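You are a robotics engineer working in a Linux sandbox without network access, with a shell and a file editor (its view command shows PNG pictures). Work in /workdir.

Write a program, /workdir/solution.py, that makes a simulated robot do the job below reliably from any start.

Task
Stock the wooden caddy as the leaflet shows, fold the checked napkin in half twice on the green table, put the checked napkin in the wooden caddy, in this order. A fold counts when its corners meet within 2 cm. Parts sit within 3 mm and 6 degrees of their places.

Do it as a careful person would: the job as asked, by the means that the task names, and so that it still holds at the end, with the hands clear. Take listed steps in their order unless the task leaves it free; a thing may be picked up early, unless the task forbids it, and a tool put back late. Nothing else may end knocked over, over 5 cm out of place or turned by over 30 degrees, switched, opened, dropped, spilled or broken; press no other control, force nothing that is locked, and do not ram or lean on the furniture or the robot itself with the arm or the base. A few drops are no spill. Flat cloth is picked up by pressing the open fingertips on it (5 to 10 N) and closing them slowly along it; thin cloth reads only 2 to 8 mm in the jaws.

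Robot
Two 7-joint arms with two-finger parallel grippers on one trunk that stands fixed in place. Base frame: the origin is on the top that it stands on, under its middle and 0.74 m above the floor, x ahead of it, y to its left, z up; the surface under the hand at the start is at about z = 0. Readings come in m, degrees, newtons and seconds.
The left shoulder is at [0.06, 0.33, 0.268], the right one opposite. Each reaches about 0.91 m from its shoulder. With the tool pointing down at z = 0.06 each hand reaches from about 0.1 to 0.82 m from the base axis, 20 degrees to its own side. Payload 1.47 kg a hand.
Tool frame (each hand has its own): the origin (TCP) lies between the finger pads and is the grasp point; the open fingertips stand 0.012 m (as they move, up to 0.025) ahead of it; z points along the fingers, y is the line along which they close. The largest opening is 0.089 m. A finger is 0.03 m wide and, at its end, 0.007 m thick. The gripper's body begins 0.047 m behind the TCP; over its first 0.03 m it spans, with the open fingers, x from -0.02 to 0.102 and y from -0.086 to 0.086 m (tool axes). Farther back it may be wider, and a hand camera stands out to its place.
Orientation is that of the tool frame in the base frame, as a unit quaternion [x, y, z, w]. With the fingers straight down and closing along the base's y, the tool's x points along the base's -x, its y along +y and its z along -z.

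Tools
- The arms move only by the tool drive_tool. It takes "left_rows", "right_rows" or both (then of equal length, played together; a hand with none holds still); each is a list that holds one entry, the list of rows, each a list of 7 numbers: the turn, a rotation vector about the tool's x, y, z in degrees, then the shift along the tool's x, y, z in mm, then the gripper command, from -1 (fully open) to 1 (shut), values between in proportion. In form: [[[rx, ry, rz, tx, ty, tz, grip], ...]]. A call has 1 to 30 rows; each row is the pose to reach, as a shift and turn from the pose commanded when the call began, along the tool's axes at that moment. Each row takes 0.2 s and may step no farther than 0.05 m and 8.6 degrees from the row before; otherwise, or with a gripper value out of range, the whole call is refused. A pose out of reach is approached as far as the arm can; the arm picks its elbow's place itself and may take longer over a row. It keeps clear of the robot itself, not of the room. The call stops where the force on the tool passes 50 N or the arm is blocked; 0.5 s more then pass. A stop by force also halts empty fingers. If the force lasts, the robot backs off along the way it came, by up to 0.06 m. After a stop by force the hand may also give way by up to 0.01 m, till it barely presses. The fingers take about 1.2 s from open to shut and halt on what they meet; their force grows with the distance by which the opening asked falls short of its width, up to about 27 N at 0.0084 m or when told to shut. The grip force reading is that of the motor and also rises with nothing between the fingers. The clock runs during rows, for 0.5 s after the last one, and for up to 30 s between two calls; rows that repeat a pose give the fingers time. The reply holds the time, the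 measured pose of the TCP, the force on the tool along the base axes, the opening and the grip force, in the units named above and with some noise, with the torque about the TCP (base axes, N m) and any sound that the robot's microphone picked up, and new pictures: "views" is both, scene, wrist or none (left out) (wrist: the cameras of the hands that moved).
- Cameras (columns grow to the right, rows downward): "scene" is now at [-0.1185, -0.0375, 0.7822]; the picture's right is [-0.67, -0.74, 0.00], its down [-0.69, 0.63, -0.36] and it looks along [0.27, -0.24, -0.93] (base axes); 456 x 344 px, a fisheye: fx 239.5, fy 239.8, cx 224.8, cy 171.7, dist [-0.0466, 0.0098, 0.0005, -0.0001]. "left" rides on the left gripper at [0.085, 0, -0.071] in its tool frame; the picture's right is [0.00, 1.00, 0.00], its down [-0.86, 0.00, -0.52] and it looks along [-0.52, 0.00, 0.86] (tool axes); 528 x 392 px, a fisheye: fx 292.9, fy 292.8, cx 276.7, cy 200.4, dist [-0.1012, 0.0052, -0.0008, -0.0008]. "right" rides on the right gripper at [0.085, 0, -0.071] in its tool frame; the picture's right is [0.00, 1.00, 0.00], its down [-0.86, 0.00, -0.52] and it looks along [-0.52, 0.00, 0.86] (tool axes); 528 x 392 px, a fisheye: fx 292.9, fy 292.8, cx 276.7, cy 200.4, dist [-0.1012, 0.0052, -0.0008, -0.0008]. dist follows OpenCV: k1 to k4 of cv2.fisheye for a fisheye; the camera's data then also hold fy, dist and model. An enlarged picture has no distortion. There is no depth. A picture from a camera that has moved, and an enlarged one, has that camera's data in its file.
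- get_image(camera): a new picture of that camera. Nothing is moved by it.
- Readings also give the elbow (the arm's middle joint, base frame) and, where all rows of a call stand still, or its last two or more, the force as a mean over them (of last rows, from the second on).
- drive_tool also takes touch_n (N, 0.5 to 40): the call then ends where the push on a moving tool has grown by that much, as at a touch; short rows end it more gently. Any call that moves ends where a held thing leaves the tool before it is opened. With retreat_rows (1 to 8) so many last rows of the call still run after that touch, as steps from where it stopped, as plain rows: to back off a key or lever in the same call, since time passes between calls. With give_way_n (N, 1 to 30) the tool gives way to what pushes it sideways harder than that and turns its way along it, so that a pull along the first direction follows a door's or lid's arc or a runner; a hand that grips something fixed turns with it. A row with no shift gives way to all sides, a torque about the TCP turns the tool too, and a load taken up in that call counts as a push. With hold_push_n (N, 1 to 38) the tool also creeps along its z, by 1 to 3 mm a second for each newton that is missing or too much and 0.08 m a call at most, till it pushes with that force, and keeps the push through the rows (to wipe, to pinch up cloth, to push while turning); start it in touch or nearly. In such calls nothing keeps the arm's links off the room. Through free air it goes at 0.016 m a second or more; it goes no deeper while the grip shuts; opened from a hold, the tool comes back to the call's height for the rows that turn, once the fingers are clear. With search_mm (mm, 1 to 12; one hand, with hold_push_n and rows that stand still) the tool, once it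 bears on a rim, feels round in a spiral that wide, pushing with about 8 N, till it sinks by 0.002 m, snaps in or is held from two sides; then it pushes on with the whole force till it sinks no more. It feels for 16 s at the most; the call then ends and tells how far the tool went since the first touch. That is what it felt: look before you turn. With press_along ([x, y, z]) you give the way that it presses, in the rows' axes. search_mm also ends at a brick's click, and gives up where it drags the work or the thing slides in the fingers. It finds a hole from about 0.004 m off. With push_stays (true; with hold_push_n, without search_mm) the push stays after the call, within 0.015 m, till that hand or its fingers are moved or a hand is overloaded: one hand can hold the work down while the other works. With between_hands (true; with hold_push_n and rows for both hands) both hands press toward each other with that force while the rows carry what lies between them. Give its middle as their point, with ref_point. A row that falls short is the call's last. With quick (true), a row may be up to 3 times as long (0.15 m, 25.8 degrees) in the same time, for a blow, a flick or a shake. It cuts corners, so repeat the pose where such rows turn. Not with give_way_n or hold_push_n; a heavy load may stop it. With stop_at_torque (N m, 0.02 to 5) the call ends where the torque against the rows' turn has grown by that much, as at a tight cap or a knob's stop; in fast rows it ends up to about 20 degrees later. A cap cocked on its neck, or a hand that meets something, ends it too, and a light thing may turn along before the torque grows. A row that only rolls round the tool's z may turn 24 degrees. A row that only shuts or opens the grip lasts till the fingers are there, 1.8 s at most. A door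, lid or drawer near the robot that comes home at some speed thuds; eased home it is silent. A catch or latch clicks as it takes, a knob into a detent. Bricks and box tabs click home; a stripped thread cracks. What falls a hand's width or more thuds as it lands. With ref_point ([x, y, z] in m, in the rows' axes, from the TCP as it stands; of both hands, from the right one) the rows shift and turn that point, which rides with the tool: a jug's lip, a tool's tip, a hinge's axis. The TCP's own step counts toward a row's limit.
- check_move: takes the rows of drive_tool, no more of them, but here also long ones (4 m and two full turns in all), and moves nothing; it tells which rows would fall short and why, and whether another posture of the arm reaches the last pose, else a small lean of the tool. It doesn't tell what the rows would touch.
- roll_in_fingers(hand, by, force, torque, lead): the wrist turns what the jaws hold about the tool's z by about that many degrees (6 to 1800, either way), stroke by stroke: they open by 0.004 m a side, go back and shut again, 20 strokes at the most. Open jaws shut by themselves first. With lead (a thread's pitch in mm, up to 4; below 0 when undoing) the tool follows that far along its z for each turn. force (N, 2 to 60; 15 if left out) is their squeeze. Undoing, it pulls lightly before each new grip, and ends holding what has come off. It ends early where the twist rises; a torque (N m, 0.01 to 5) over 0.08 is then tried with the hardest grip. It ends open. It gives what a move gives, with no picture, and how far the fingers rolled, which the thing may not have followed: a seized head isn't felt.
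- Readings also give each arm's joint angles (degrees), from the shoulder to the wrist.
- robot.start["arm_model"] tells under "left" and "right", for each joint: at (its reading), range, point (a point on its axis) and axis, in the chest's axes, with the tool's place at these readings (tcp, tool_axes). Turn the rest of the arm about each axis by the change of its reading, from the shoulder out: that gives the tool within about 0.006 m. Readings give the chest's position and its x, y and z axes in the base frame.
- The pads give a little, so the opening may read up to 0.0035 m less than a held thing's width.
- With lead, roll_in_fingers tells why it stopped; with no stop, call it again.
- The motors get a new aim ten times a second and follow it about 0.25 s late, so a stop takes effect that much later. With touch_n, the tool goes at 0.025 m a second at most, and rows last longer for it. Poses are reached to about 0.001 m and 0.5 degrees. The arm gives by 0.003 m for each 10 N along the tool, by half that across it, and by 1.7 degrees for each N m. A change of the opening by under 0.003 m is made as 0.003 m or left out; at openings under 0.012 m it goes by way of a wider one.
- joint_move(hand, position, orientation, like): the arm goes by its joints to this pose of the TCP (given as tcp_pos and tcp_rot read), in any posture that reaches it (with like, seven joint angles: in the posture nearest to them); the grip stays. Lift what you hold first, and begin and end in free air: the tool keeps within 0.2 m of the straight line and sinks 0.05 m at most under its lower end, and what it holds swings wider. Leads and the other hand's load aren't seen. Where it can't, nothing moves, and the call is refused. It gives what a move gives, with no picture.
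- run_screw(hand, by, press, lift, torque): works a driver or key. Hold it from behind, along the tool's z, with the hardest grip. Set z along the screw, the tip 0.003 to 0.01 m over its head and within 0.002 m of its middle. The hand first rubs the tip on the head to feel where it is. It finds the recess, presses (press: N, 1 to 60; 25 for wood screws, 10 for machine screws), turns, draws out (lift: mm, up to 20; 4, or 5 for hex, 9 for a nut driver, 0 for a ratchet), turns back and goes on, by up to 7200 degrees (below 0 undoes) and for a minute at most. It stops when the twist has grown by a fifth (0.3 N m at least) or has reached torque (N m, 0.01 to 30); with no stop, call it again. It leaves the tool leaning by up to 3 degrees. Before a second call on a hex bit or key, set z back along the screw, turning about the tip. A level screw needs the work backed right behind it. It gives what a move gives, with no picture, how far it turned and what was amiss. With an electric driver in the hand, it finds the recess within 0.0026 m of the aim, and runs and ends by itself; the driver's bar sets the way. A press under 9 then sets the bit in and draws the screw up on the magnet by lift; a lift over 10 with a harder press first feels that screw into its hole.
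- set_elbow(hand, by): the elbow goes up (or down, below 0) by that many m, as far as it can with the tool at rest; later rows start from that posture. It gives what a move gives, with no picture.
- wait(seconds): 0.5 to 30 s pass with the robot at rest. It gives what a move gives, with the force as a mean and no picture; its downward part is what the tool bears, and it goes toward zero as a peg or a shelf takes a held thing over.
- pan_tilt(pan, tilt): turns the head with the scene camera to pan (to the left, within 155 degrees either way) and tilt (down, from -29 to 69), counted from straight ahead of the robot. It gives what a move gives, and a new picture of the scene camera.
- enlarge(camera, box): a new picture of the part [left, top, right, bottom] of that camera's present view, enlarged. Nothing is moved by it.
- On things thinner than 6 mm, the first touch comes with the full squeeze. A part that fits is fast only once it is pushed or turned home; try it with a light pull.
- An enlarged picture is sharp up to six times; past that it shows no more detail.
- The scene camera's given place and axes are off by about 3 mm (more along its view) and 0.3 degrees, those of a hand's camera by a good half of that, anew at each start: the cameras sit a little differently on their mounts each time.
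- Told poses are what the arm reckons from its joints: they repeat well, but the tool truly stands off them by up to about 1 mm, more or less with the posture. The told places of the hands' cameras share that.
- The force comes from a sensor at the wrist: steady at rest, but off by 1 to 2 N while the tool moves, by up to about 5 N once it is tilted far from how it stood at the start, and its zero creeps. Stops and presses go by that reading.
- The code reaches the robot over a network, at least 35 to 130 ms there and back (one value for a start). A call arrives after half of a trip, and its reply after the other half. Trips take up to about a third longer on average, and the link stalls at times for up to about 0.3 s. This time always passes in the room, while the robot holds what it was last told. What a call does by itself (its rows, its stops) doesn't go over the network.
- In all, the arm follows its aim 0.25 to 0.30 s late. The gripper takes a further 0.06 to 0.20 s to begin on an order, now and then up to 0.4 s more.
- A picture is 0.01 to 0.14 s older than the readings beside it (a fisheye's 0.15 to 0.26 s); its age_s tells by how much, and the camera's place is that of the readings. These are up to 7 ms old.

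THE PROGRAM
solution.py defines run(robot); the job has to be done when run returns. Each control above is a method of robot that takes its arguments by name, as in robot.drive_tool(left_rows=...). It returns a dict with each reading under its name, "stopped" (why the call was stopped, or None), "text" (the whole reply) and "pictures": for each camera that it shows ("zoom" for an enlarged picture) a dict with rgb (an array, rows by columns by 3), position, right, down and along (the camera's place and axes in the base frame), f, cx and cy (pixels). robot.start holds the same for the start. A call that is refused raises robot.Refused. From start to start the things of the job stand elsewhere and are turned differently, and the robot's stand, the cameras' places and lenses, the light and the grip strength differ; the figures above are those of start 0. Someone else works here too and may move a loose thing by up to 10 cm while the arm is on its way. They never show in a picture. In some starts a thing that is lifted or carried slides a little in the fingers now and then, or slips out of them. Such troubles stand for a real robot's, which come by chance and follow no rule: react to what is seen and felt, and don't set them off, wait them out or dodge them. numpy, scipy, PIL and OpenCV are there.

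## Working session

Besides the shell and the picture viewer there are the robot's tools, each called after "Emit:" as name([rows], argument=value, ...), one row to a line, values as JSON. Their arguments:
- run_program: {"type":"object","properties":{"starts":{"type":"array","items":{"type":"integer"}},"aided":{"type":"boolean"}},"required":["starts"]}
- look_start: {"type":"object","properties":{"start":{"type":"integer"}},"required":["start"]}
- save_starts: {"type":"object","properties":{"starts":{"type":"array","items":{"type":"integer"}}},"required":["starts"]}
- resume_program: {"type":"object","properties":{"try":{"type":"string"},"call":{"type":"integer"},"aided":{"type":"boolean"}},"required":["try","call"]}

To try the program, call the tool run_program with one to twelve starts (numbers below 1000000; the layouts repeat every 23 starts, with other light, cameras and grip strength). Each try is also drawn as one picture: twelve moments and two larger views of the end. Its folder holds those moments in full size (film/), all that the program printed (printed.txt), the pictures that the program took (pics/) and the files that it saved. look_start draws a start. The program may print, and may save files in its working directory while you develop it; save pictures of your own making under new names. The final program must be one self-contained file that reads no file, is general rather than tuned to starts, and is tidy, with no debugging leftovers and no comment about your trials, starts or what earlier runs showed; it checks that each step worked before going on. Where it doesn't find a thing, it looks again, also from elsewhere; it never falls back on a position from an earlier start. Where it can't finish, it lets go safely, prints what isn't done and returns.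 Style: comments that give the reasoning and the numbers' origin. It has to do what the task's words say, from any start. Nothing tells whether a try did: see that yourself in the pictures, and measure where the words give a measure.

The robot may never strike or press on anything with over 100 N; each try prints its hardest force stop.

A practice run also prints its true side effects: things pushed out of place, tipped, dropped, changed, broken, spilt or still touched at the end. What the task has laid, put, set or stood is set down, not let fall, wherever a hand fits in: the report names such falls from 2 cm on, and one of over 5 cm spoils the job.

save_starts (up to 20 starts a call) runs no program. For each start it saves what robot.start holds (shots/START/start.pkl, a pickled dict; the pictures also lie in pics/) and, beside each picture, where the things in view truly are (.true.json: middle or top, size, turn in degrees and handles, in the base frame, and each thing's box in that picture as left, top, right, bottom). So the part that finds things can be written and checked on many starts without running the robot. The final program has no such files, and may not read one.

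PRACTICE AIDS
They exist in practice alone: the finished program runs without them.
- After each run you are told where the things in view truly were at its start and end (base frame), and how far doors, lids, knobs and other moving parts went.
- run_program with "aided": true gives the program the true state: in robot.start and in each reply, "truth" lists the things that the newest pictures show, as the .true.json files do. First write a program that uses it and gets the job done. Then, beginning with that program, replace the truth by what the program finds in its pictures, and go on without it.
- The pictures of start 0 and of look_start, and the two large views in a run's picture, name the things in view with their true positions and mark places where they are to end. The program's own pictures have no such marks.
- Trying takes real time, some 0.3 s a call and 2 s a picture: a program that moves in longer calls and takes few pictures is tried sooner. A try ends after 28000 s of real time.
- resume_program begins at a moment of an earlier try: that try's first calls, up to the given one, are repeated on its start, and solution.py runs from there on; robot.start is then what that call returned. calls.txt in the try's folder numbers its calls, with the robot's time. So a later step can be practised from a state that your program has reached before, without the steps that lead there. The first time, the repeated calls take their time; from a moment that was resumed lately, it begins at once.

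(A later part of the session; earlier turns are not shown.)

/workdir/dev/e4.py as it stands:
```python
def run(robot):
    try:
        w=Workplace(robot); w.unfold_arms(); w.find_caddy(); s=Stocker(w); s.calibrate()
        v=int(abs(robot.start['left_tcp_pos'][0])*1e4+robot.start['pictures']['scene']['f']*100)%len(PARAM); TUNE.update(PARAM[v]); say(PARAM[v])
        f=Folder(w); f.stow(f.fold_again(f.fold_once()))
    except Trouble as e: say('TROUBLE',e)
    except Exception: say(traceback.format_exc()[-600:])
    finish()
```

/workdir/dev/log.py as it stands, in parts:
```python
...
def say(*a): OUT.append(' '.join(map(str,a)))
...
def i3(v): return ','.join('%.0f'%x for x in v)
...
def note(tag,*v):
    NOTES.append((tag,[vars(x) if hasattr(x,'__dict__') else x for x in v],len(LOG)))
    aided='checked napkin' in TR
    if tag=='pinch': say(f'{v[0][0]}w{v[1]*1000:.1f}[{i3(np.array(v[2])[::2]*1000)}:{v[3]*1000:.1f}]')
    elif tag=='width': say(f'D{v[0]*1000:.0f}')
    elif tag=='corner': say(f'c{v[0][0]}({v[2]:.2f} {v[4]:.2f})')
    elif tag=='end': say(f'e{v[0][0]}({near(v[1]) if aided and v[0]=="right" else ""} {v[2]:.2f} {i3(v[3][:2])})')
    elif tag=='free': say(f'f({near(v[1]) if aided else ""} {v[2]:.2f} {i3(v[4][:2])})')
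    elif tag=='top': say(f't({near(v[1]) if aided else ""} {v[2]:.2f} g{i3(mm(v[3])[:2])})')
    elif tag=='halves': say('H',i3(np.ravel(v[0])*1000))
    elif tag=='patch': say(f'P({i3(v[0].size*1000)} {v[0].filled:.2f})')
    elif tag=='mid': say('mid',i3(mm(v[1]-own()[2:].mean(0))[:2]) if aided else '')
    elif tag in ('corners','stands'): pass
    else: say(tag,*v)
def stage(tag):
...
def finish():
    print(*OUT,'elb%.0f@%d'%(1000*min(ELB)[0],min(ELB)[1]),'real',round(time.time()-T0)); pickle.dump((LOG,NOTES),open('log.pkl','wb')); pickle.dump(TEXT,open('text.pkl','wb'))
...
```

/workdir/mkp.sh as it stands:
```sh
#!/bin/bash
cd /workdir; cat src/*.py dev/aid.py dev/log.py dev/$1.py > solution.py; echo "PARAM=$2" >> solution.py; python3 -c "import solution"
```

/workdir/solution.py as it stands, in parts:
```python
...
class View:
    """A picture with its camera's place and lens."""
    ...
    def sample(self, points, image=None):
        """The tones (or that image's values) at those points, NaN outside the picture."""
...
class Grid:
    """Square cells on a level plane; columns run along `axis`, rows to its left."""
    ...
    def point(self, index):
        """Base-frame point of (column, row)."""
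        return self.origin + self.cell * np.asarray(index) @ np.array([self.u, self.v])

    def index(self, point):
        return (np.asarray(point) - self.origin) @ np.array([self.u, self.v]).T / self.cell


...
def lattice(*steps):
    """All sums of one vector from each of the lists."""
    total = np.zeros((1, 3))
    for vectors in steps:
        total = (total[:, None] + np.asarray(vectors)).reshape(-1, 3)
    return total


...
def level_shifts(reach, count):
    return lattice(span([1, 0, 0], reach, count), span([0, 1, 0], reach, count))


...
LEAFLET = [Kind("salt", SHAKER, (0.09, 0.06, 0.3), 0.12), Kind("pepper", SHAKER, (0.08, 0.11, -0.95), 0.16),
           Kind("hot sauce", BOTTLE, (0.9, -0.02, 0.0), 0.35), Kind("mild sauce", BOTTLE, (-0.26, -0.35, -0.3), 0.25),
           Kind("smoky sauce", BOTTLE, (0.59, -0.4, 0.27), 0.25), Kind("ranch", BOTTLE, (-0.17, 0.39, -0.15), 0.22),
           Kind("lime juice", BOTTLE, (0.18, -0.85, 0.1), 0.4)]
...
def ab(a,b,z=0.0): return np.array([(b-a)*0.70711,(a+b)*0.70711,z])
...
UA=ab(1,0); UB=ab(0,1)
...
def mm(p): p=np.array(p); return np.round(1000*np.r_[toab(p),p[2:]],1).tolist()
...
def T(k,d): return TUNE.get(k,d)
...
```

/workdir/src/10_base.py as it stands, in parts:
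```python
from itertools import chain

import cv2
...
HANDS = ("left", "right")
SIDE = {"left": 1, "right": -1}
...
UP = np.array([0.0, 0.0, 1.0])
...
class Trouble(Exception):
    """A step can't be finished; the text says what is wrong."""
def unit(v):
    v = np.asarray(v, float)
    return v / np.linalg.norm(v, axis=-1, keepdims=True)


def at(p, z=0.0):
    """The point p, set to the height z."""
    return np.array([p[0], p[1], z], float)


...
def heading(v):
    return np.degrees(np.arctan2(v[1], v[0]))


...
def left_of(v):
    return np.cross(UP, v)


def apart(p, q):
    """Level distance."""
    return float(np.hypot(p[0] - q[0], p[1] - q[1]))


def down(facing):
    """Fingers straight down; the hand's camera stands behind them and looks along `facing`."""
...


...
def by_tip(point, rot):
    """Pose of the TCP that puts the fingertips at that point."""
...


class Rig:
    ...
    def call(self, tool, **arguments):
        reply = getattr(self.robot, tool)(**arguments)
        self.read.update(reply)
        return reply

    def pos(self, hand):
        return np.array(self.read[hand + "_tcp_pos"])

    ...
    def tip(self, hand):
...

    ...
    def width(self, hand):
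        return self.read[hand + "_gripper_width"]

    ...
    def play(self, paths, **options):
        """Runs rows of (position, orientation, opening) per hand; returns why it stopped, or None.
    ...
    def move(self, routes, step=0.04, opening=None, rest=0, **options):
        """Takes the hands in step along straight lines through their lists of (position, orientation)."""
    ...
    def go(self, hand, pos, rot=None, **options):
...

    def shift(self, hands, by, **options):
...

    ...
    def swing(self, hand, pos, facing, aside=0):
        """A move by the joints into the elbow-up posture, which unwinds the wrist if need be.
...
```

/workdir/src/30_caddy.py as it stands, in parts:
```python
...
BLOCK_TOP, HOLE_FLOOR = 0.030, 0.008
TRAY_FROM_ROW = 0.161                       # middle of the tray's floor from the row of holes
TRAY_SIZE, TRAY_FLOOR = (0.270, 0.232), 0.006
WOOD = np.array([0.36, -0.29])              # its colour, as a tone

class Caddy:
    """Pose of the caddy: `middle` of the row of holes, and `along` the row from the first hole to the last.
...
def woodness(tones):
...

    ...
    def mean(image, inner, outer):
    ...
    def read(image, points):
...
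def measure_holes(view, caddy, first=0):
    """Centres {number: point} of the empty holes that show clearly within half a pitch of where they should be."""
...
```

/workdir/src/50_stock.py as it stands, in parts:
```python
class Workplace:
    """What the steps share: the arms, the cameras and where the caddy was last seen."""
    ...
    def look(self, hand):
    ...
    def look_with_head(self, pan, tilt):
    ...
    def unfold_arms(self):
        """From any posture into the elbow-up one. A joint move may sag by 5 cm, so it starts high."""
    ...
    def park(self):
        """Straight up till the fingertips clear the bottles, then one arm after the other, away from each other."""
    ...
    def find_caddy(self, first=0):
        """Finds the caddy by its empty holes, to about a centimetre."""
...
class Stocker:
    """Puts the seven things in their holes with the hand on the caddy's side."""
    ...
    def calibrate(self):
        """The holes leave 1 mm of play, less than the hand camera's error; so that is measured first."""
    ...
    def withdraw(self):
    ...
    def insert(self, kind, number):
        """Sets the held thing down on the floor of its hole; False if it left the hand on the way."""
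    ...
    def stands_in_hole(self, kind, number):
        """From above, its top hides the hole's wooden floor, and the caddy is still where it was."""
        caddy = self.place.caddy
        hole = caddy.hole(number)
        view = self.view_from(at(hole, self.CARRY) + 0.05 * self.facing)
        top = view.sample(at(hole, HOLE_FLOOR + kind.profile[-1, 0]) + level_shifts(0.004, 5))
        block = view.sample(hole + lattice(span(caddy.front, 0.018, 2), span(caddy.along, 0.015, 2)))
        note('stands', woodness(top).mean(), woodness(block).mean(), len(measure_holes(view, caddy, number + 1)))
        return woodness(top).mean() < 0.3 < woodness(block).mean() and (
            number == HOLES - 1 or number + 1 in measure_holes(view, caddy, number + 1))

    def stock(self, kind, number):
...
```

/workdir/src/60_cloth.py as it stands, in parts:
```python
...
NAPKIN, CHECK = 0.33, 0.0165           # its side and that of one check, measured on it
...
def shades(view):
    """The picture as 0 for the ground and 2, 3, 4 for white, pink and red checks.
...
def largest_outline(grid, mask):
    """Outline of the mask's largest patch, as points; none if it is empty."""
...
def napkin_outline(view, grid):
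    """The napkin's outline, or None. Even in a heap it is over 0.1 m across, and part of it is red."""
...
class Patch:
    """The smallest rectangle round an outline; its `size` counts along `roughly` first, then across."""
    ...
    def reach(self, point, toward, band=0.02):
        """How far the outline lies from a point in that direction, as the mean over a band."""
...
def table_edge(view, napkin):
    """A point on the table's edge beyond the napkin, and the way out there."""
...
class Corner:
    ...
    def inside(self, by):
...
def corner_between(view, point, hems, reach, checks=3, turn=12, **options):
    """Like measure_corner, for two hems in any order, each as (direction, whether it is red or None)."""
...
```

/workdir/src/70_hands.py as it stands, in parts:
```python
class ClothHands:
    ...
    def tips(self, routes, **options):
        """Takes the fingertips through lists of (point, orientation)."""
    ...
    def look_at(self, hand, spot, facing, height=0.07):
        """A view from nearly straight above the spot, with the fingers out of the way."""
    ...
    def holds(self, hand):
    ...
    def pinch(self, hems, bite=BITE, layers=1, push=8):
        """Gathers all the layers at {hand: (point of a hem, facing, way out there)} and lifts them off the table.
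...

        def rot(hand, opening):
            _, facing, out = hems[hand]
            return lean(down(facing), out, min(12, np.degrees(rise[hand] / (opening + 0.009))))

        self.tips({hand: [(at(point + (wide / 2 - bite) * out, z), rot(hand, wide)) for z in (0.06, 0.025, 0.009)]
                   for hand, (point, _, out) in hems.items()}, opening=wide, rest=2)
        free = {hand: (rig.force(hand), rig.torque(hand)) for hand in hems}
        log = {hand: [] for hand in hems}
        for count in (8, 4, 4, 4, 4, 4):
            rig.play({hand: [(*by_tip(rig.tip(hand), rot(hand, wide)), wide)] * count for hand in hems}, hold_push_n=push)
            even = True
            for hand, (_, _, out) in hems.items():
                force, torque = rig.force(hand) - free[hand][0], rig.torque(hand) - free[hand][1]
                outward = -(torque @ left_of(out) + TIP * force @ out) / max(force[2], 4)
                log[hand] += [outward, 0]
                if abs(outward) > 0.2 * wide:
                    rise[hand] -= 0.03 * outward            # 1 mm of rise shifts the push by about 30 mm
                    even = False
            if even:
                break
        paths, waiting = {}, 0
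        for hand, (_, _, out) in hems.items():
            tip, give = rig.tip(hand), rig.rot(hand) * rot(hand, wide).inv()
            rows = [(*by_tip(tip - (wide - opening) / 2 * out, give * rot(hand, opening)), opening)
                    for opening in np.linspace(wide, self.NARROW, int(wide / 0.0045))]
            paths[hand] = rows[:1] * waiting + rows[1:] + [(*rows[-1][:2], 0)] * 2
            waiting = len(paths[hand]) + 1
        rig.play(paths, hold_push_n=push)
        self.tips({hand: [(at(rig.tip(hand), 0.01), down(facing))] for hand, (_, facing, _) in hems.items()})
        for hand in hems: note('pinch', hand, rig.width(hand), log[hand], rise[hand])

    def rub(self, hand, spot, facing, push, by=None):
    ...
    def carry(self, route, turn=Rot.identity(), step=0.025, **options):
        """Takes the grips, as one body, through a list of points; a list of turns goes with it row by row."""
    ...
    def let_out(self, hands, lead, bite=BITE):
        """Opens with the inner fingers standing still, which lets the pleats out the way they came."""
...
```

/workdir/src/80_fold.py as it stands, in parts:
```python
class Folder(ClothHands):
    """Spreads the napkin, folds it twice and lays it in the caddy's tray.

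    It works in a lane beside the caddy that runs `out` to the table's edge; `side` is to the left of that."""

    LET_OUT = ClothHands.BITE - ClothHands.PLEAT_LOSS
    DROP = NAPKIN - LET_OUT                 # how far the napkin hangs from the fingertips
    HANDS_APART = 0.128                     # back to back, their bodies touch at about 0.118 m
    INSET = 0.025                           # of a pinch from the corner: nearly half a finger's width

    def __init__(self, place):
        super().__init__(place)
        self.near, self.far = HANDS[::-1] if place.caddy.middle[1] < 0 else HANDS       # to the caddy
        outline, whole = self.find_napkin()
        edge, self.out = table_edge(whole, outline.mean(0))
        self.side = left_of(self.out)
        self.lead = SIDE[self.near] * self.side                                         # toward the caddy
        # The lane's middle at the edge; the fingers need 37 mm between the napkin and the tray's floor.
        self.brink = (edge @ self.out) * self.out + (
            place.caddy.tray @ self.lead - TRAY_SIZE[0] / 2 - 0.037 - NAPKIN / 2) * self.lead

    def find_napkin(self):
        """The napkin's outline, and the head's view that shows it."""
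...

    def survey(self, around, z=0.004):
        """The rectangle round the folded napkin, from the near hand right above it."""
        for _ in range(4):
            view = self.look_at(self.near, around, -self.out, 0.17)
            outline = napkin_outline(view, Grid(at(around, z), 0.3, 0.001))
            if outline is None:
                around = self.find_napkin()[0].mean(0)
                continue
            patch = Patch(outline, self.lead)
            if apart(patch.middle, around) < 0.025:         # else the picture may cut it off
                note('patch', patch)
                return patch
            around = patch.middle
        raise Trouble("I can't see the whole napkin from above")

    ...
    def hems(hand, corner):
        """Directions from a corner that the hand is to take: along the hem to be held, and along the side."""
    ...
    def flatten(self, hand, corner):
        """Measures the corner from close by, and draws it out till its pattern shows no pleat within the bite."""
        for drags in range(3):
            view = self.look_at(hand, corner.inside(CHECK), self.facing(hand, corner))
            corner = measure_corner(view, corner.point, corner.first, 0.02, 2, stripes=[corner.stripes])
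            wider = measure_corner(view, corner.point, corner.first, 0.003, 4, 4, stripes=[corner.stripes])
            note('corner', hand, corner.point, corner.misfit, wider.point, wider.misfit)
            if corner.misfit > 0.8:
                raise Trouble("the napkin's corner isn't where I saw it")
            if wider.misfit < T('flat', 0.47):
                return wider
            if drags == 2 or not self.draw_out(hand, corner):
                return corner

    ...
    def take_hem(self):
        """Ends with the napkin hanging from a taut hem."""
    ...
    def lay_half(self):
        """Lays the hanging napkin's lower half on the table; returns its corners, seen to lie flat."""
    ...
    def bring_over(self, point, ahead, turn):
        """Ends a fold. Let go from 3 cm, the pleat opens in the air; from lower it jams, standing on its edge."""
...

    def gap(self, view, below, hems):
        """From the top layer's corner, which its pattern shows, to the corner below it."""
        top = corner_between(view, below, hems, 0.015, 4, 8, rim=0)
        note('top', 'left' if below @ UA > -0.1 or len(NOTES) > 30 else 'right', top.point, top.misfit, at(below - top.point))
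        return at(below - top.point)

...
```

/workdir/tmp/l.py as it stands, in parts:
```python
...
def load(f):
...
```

```bash
cd /workdir && cp -r src tmp/src_072 && python3 - <<'E'
import re
def sub(f,a,b,n=1):
    s=open(f).read(); assert s.count(a)>=1,(f,a); open(f,'w').write(s.replace(a,b))
# hooks on lines of their own, marked
sub('src/10_base.py',"""        reply = getattr(self.robot, tool)(**arguments)
        self.read.update(reply)
""","""        try:
            reply = getattr(self.robot, tool)(**arguments)
        except self.robot.Refused as refusal:
            raise Trouble(f"the robot refuses a {tool}: {refusal}")
        self.read.update(reply)
""")
sub('src/50_stock.py',"len(measure_holes(view, caddy, number + 1)))\n","len(measure_holes(view, caddy, number + 1)))  # DEV\n")
s=open('src/50_stock.py').read()
s+='''
    def put_down(self):
        """Stands a thing that is still in the hand on the tray's floor."""
        if self.holds() and self.rig.opening[self.hand] == 0:
            self.rig.move({self.hand: [(at(spot, self.CARRY), down(self.facing))
                                       for spot in (self.rig.pos(self.hand), self.place.caddy.tray)]})
            self.rig.go(self.hand, self.place.caddy.tray + (self.GRIP - 0.01) * UP, touch_n=5)
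        self.withdraw()
'''
open('src/50_stock.py','w').write(s)
f='src/70_hands.py'
sub(f,"        log = {hand: [] for hand in hems}\n","        log = {hand: [] for hand in hems}  # DEV\n")
sub(f,"log[hand] += [outward, 0]\n","log[hand] += [outward, 0]  # DEV\n")
sub(f,"log[hand], rise[hand])\n","log[hand], rise[hand])  # DEV\n")
sub(f,"""        so the hand leans till the push acts midway between them.\"\"\"""","""        so the hand leans till the push acts midway between them. Hands close in the given order.\"\"\"""")
s=open('src/60_cloth.py').read()
s+='''

def cloth_share(view, points):
    """The share of the points that show cloth."""
    return np.mean(view.sample(points, shades(view)) > 1)


def top_corner(view, point, hems):
    """The corner of the top layer, lying on others near that point.

    Only its pattern shows it, which repeats every two checks: the outermost fit on cloth is the true one."""
    corner = corner_between(view, point, hems, CHECK, 4, 8, rim=0)
    for hem in (corner.first, corner.second):
        if cloth_share(view, corner.inside(CHECK / 2) - 2 * CHECK * hem + level_shifts(0.003, 3)) > 0.8:
            corner.point = corner.point - 2 * CHECK * hem
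    return corner


def find_tray(view, caddy):
    """The caddy as its wooden outline shows it near its last place, or None. The holes are full by then."""
    grid = Grid(at(caddy.tray, BLOCK_TOP), 0.3, 0.002)
    wood = cv2.medianBlur((np.nan_to_num(woodness(view.sample(grid.points))) > 0.4).astype(np.uint8), 5)
    count, labels = cv2.connectedComponents(wood)
    near = np.linalg.norm(grid.points - grid.points.mean((0, 1)), axis=-1) < 0.1       # the floor is wooden too
    outline = largest_outline(grid, labels == 1 + np.argmax(np.bincount(labels[near], minlength=count + 1)[1:]))
    if len(outline) < 100:
        return None
    patch = Patch(outline, caddy.along)
    note('wood', patch)  # DEV
    if abs(patch.size[0] - TRAY_SIZE[0] - 2 * WALL) > 0.025:
        return None
    front = -left_of(patch.along)
    return Caddy(patch.middle + (patch.size[1] / 2 - WALL - TRAY_SIZE[1] / 2 - TRAY_FROM_ROW) * front, patch.along)
'''
open('src/60_cloth.py','w').write(s)
sub('src/30_caddy.py',"TRAY_SIZE, TRAY_FLOOR = (0.270, 0.232), 0.006\n","TRAY_SIZE, TRAY_FLOOR, WALL = (0.270, 0.232), 0.006, 0.01\n")

f='src/80_fold.py'
s=open(f).read()
a=s.index("    def gap(self, view")
head=s[:a]
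head=head.replace("    INSET = 0.025                           # of a pinch from the corner: nearly half a finger's width\n",
"""    INSET = 0.025                           # of a pinch from the corner; from nearer, the corner curls when let go
    TOLERANCE = 0.02                        # the task's, for corners that are to meet
""")
head=head.replace("""        outline, whole = self.find_napkin()
        edge, self.out = table_edge(whole, outline.mean(0))
""","""        edge, self.out = self.find_edge()
""").replace("the fingers need 37 mm between","the fingers need 25 mm between").replace("TRAY_SIZE[0] / 2 - 0.037 -","TRAY_SIZE[0] / 2 - 0.025 -")
head=head.replace('''    def survey(self, around''','''    def find_edge(self):
        """A point on the table's edge beyond the napkin, and the way out there."""
        outline, whole = self.find_napkin()
        for view in chain([whole], (self.place.look_with_head(*pose) for pose in self.place.HEAD_POSES)):
            edge = table_edge(view, outline.mean(0))
            if edge:
                return edge
        raise Trouble("I can't see the table's edge")

    def survey(self, around''')
head=re.sub(r"\n( *(?:note|stage)\(.*)",r"\n\1  # DEV",head).replace("T('flat', 0.47)","0.47")
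tail='''    def check_corner(self, hand, facing, below, hems):
        """Looks from close by whether the top layer's corner has come to lie on the one below."""
        view = self.look_at(hand, below + CHECK * (hems[0][0] + hems[1][0]), facing)
        top = top_corner(view, below, hems)
        note('top', hand, top.point, top.misfit, at(below - top.point))  # DEV
        if apart(top.point, below) > self.TOLERANCE:
            raise Trouble("the corners don't meet")

    def fold_once(self):
        """Brings the held hem over onto the free one; returns the middle of the strip."""
        self.take_hem()
        free = self.lay_half()
        hem = free["left"] - free["right"]
        turn = Rot.from_euler("z", heading(hem) - heading(self.side), degrees=True)
        middle, out = free["right"] + hem / 2, turn.apply(self.out)
        self.bring_over(middle + (self.LET_OUT - 0.002) * out, -out, turn)
        stage('fold1')  # DEV
        for hand in HANDS:
            self.check_corner(hand, self.side, free[hand],
                              [(-SIDE[hand] * unit(hem), self.red_hem), (out, self.red_side[hand])])
        return middle + NAPKIN / 4 * out

    def end_corners(self, guesses, inward, back, reach):
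        """The outline's corners at an end of the strip, which points `back`."""
        corners = {}
        for hand, guess in guesses.items():
            corner = corner_between(self.place.look(hand), guess, [(inward[hand], None), (-back, None)], reach, 2)
            note('end', hand, corner.point, corner.misfit, mm(corner.point - guess))  # DEV
            corners[hand] = at(corner.point)
        return corners

    def take_end(self, ends, inward, back):
        """Both hands pinch both layers at the strip's end; returns where its corners were."""
        rig, near, far = self.rig, self.near, self.far
        for _ in range(4):
            self.tips({hand: [(at(ends[hand] - 0.02 * back + 0.01 * inward[hand], 0.07), down(inward[hand]))]
                       for hand in HANDS}, rest=2, opening=0.08)
            ends = self.end_corners(ends, inward, back, 0.02)
            spare = apart(ends[near], ends[far]) - self.HANDS_APART
            if not 0.02 < spare < 0.06:
                break
            # The spine is clamped first. Else the lower layer slides sideways round it instead of rising.
            insets = {far: min(CHECK, spare - CHECK), near: CHECK}
            self.pinch({hand: (ends[hand] + inset * inward[hand], inward[hand], back) for hand, inset in insets.items()},
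                       layers=2)
            rig.shift(HANDS, 0.02 * UP, rest=1)
            # A layer that has stayed on the table sticks out beyond the outer finger.
            beyond = at(ends[near] - 0.012 * back + 0.015 * inward[near], 0.002) + level_shifts(0.004, 5)
            left_over = cloth_share(self.place.look(near), beyond)
            note('over', '%.2f' % left_over); stage('pinched2')  # DEV
            if left_over < 0.15 and self.ONE_LAYER < rig.width(near) < 0.008 and self.holds(far):
                return ends
            self.let_out(HANDS, back)
            stage('again')  # DEV
        raise Trouble("I can't pinch both layers at the end of the strip")

    def lay_end(self, ends, inward, back):
        """Hangs the strip up and trails its lower half onto the table, the other way up.

        Returns the corners of that end, and by how much its lower layer sticks out at the open side."""
        rig, near, drop, out = self.rig, self.near, self.DROP, inward[self.near]
        middle = at(rig.tip("left") + rig.tip("right")) / 2
        self.grips = {hand: (at(rig.tip(hand) - middle), down(inward[hand])) for hand in HANDS}
        due = {hand: ends[hand] - 0.118 * back for hand in HANDS}       # that far the way below drags it

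        def along(way_points):
            return [at(middle - ahead * back, z) for ahead, z in way_points]

        self.carry(along([(0.015, 0.05), (0.04, 0.2)]))
        # The layers settle a little better each time that they hang.
        for allowed in (0.005, 0.007, 0.009, 0.012, 0.016):
            self.carry(along([(0, drop + 0.03)]), rest=5)
            stage('hung')  # DEV
            self.carry(along([(0.02, drop + 0.005), (0.14, drop - 0.035), (0.25, 0.17), (0.345, 0.10), (0.26, 0.125)]), rest=2)
            free = self.end_corners(due, inward, back, 0.035)
            view = self.place.look(near)
            top = top_corner(view, free[near], [(-back, 1 - self.red_hem), (out, self.red_side[near])])
            free[near] = at(top.point)
            beside = lattice([top.point], np.linspace(-0.04, -0.02, 5)[:, None] * back, np.linspace(-0.04, 0, 81)[:, None] * out)
            stray = 0.04 * cloth_share(view, beside)
            note('top', near, top.point, top.misfit, at(due[near] - top.point)); note('stray', '%.1f' % (stray * 1000)); stage('laid2')  # DEV
            if stray < allowed and top.misfit < 0.65 and max(apart(free[hand], due[hand]) for hand in HANDS) < 0.03:
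                return free, stray
            self.carry(along([(0.2, 0.2), (0.1, drop + 0.03)]))
        raise Trouble("the strip doesn't lie flat")

    def fold_again(self, around):
        """Like the first fold, from the strip's far end; returns the middle of the packet."""
        rig, near, far = self.rig, self.near, self.far
        self.tips({far: [(at(rig.tip(far), 0.14), rig.rot(far)),
                         (at(around + 0.26 * self.out - 0.06 * self.lead, 0.17), down(-self.lead))],
                   near: [(at(rig.tip(near), 0.14), rig.rot(near)), (at(around, 0.17), down(-self.out))]})
        rig.swing(far, at(around + 0.24 * self.out - 0.1 * self.lead, 0.2), -self.out)
        strip = self.survey(around)
        if np.any(np.abs(strip.size - [NAPKIN + 0.01, NAPKIN / 2]) > 0.025) or strip.filled < 0.85:
            raise Trouble("the first fold isn't even")
        back = -strip.along
        out = left_of(back) * np.sign(left_of(back) @ self.out)
        inward = {near: out, far: -out}                     # back to back, the hands' bodies have room
        ends = {hand: strip.middle + NAPKIN / 2 * back - strip.size[1] / 2 * inward[hand] for hand in HANDS}
        rig.swing(near, at(ends[near] - 0.08 * back + 0.02 * out, 0.2), out, 30)
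        ends = self.take_end(ends, inward, back)
        free, stray = self.lay_end(ends, inward, back)
        turn = Rot.from_euler("z", heading(free[far] - free[near]) - heading(ends[far] - ends[near]), degrees=True)
        ahead, out = turn.apply(back), turn.apply(out)
        # The held corners stand 10 mm beside the fingertips' middle, and go midway between the two below.
        self.bring_over(free[near] + (0.01 - stray / 2) * out - 0.039 * ahead - turn.apply(self.grips[near][0]), ahead, turn)
        stage('fold2')  # DEV
        self.tips({far: [(at(rig.tip(far) + 0.15 * out, 0.17), down(-out))]})
        self.check_corner(near, out, free[near] - stray / 2 * out, [(-ahead, self.red_hem), (out, self.red_side[far])])
        around = (free[near] + free[far]) / 2 - NAPKIN / 4 * ahead
        rig.go(near, at(rig.pos(near), 0.22))
        rig.swing(near, at(around, 0.2), -self.out)
        return around

    def put_down(self):
        """Trails what the hands still hold onto the lane, and lets go."""
        rig = self.rig
        hands = [hand for hand in HANDS if self.holds(hand) and rig.opening[hand] == 0]
        if hands and max(rig.tip(hand)[2] for hand in hands) > 0.06:
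            middle = np.mean([at(rig.tip(hand)) for hand in hands], 0)
            way_points = [at(middle, self.DROP + 0.04)] + [at(self.brink + far * self.out, z) for far, z in (
                (-0.26, self.DROP + 0.04), (-0.15, self.DROP - 0.035), (0, 0.14), (-0.06, 0.03))]
            rig.move({hand: [by_tip(point + at(rig.tip(hand)) - middle, rig.rot(hand)) for point in way_points]
                      for hand in hands}, step=0.025)
        self.grips = {}
        rig.play({hand: [(rig.pos(hand), rig.rot(hand), 0.05)] * 4 for hand in HANDS})
        self.place.park()

    def fold(self):
        """Folds twice, and starts afresh if that goes wrong; returns the middle of the packet."""
        for attempt in range(T('attempts', 3), 0, -1):
            try:
                return self.fold_again(self.fold_once())
            except Trouble as trouble:
                note('AFRESH', trouble)  # DEV
                if attempt == 1:
                    raise
                self.put_down()

    def look_at_tray(self):
        """A view of the caddy from above, which also tells where it stands now."""
        place = self.place
        for aside in (0, 0.08, -0.08):
            view = self.look_at(self.near, place.caddy.tray + aside * place.caddy.along, -self.out, 0.2)
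            caddy = find_tray(view, place.caddy)
            if caddy:
                note('tray', mm(caddy.tray - place.caddy.tray), '%.1f' % (heading(caddy.along) - heading(place.caddy.along)))  # DEV
                place.caddy = caddy
                return view
        raise Trouble("I can't see the caddy's tray")

    def take_packet(self, around, bite):
        """Pinches its crease, which encloses all its layers; returns the way out there."""
        hand = self.near
        # Toward the closed side, the spine keeps the sheets from sliding on each other.
        for aside in T('asides', (0.03, 0.045, 0.015, 0.055)):
            packet = self.survey(around, 0.006)
            if packet.size.max() > NAPKIN / 2 + 0.035:
                raise Trouble("the napkin has come unfolded")
            around, lead = packet.middle, packet.along
            facing = left_of(lead) * -np.sign(left_of(lead) @ self.out)
            spot = around - aside * facing
            self.pinch({hand: (spot + packet.reach(spot, lead) * lead, facing, lead)}, bite, 4)
            self.place.look(hand); stage('pinched')  # DEV
            if self.rig.width(hand) > 0.004:                # less is the outer sheet alone
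                self.grips = {hand: (-aside * facing, down(facing))}
                return lead
            self.rig.shift([hand], 0.02 * UP)
            self.let_out([hand], lead, bite)
            stage('again2')  # DEV
        raise Trouble("I can't pinch all the layers of the folded napkin")

    def stow(self, around):
        """Trails the packet over the caddy's wall into the tray."""
        place, hand, bite = self.place, self.near, 0.06
        self.look_at_tray()
        lead = self.take_packet(around, bite)
        self.rig.shift([hand], 0.01 * lead + 0.04 * UP, step=0.025)
        # The pleat, let out, brings the packet's middle onto the tray's.
        into = place.caddy.along * np.sign(place.caddy.along @ lead)
        end = place.caddy.tray + (NAPKIN / 4 - bite + self.PLEAT_LOSS) * into
        turn = Rot.from_euler("z", heading(into) - heading(lead), degrees=True)
        self.carry([at(end - short * into, z) for short, z in ((0.235, 0.075), (0.145, 0.075), (0.06, 0.05), (0, 0.02))],
                   turn, 0.02, rest=2)
        self.let_out([hand], into, bite)
        stage('tray')  # DEV
        view, caddy = self.look_at_tray(), place.caddy
        outline = napkin_outline(view, Grid(at(caddy.tray, 0.012), 0.25, 0.001))
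        note('room', mm(outline.mean(0) - caddy.tray), np.round(1000 * (np.array(TRAY_SIZE) / 2 - np.abs((outline - caddy.tray) @ np.array([caddy.along, caddy.front]).T).max(0))), Patch(outline, into).size.round(3))  # DEV
        if outline is None or np.any(np.abs((outline - caddy.tray) @ np.array([caddy.along, caddy.front]).T)
                                     > np.array(TRAY_SIZE) / 2 + WALL):
            raise Trouble("the napkin doesn't lie within the tray")
        if Patch(outline, into).size.max() > NAPKIN / 2 + 0.035:
            raise Trouble("the napkin has come unfolded")
'''
open(f,'w').write(head+tail)
open('src/90_run.py','w').write('''

def run(robot):
    place, worker = Workplace(robot), None
    todo = [f"stocking the {kind.name}" for kind in LEAFLET] + ["folding the napkin", "putting the napkin in the caddy"]
    try:
        place.unfold_arms()
        place.find_caddy()
        worker = Stocker(place)
        worker.calibrate()
        for number, kind in enumerate(LEAFLET):
            worker.stock(kind, number)
            todo.pop(0)
        worker = Folder(place)
        packet = worker.fold()
        todo.pop(0)
        worker.stow(packet)
        print("Done: the caddy is stocked, and the napkin lies in it, folded twice.")
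    except Trouble as trouble:
        print(f"I have to stop: {trouble}. Not done: {', '.join(todo)}.")
        if worker:
            with suppress(Trouble):
                worker.put_down()
''')
sub('src/10_base.py',"from itertools import chain\n","from contextlib import suppress\nfrom itertools import chain\n")
s=open('dev/log.py').read()
s=s.replace("    elif tag in ('corners','stands'): pass","    elif tag=='wood': say(f'W({i3(v[0].size*1000)})')\n    elif tag in ('corners','stands'): pass")
open('dev/log.py','w').write(s)
s=open('dev/e4.py').read().replace("f.stow(f.fold_again(f.fold_once()))","f.stow(f.fold())")
open('dev/e4.py','w').write(s)
open('dev/full.py','w').write('''_run=run
def run(robot):
    try: _run(robot)
    except Exception: say(traceback.format_exc()[-600:])
    finish()
''')
E
./mkp.sh e4 "[dict(attempts=1),dict(attempts=1,asides=(0.015,0.045,0.03,0))]"; python3 - <<'E'
# offline check of find_tray on the saved tray pictures
import sys; sys.path.insert(0,'/workdir')
from solution import *
import pickle,glob
for d in sorted(glob.glob('runs/072*')):
    LOG,N=pickle.load(open(d+'/log.pkl','rb'))
    p=[l for l in LOG if l[0]=='right'][-1][1]; OUT.clear()
    c=Caddy(ab(-0.5196,0.038),UA); t=find_tray(View(p),c)
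    print(d,OUT,t and (mm(t.tray-c.tray),round(heading(t.along)-135,1)))
E
```

```text
runs/072_start71 ['W(288,311)'] ([1.4, -1.5, 0.0], np.float64(0.0))
runs/072_start72 ['W(286,307)'] ([-0.0, -5.8, 0.0], np.float64(0.0))
runs/072_start73 ['W(290,312)'] ([1.6, -3.5, 0.0], np.float64(0.4))
runs/072_start74 ['W(289,310)'] ([0.8, -0.6, 0.0], np.float64(0.4))
runs/072_start75 ['W(293,316)'] ([-0.0, -0.8, 0.0], np.float64(-0.3))
runs/072_start76 ['W(287,308)'] ([-2.1, -3.0, 0.0], np.float64(-0.0))
runs/072_start77 ['W(286,308)'] ([-1.4, -8.6, 0.0], np.float64(0.0))
runs/072_start78 ['W(288,311)'] ([-2.8, -1.5, 0.0], np.float64(0.0))
runs/072_start79 ['W(294,317)'] ([-0.0, 1.3, 0.0], np.float64(0.0))
runs/072_start80 ['W(287,311)'] ([0.7, -1.5, 0.0], np.float64(0.0))
```

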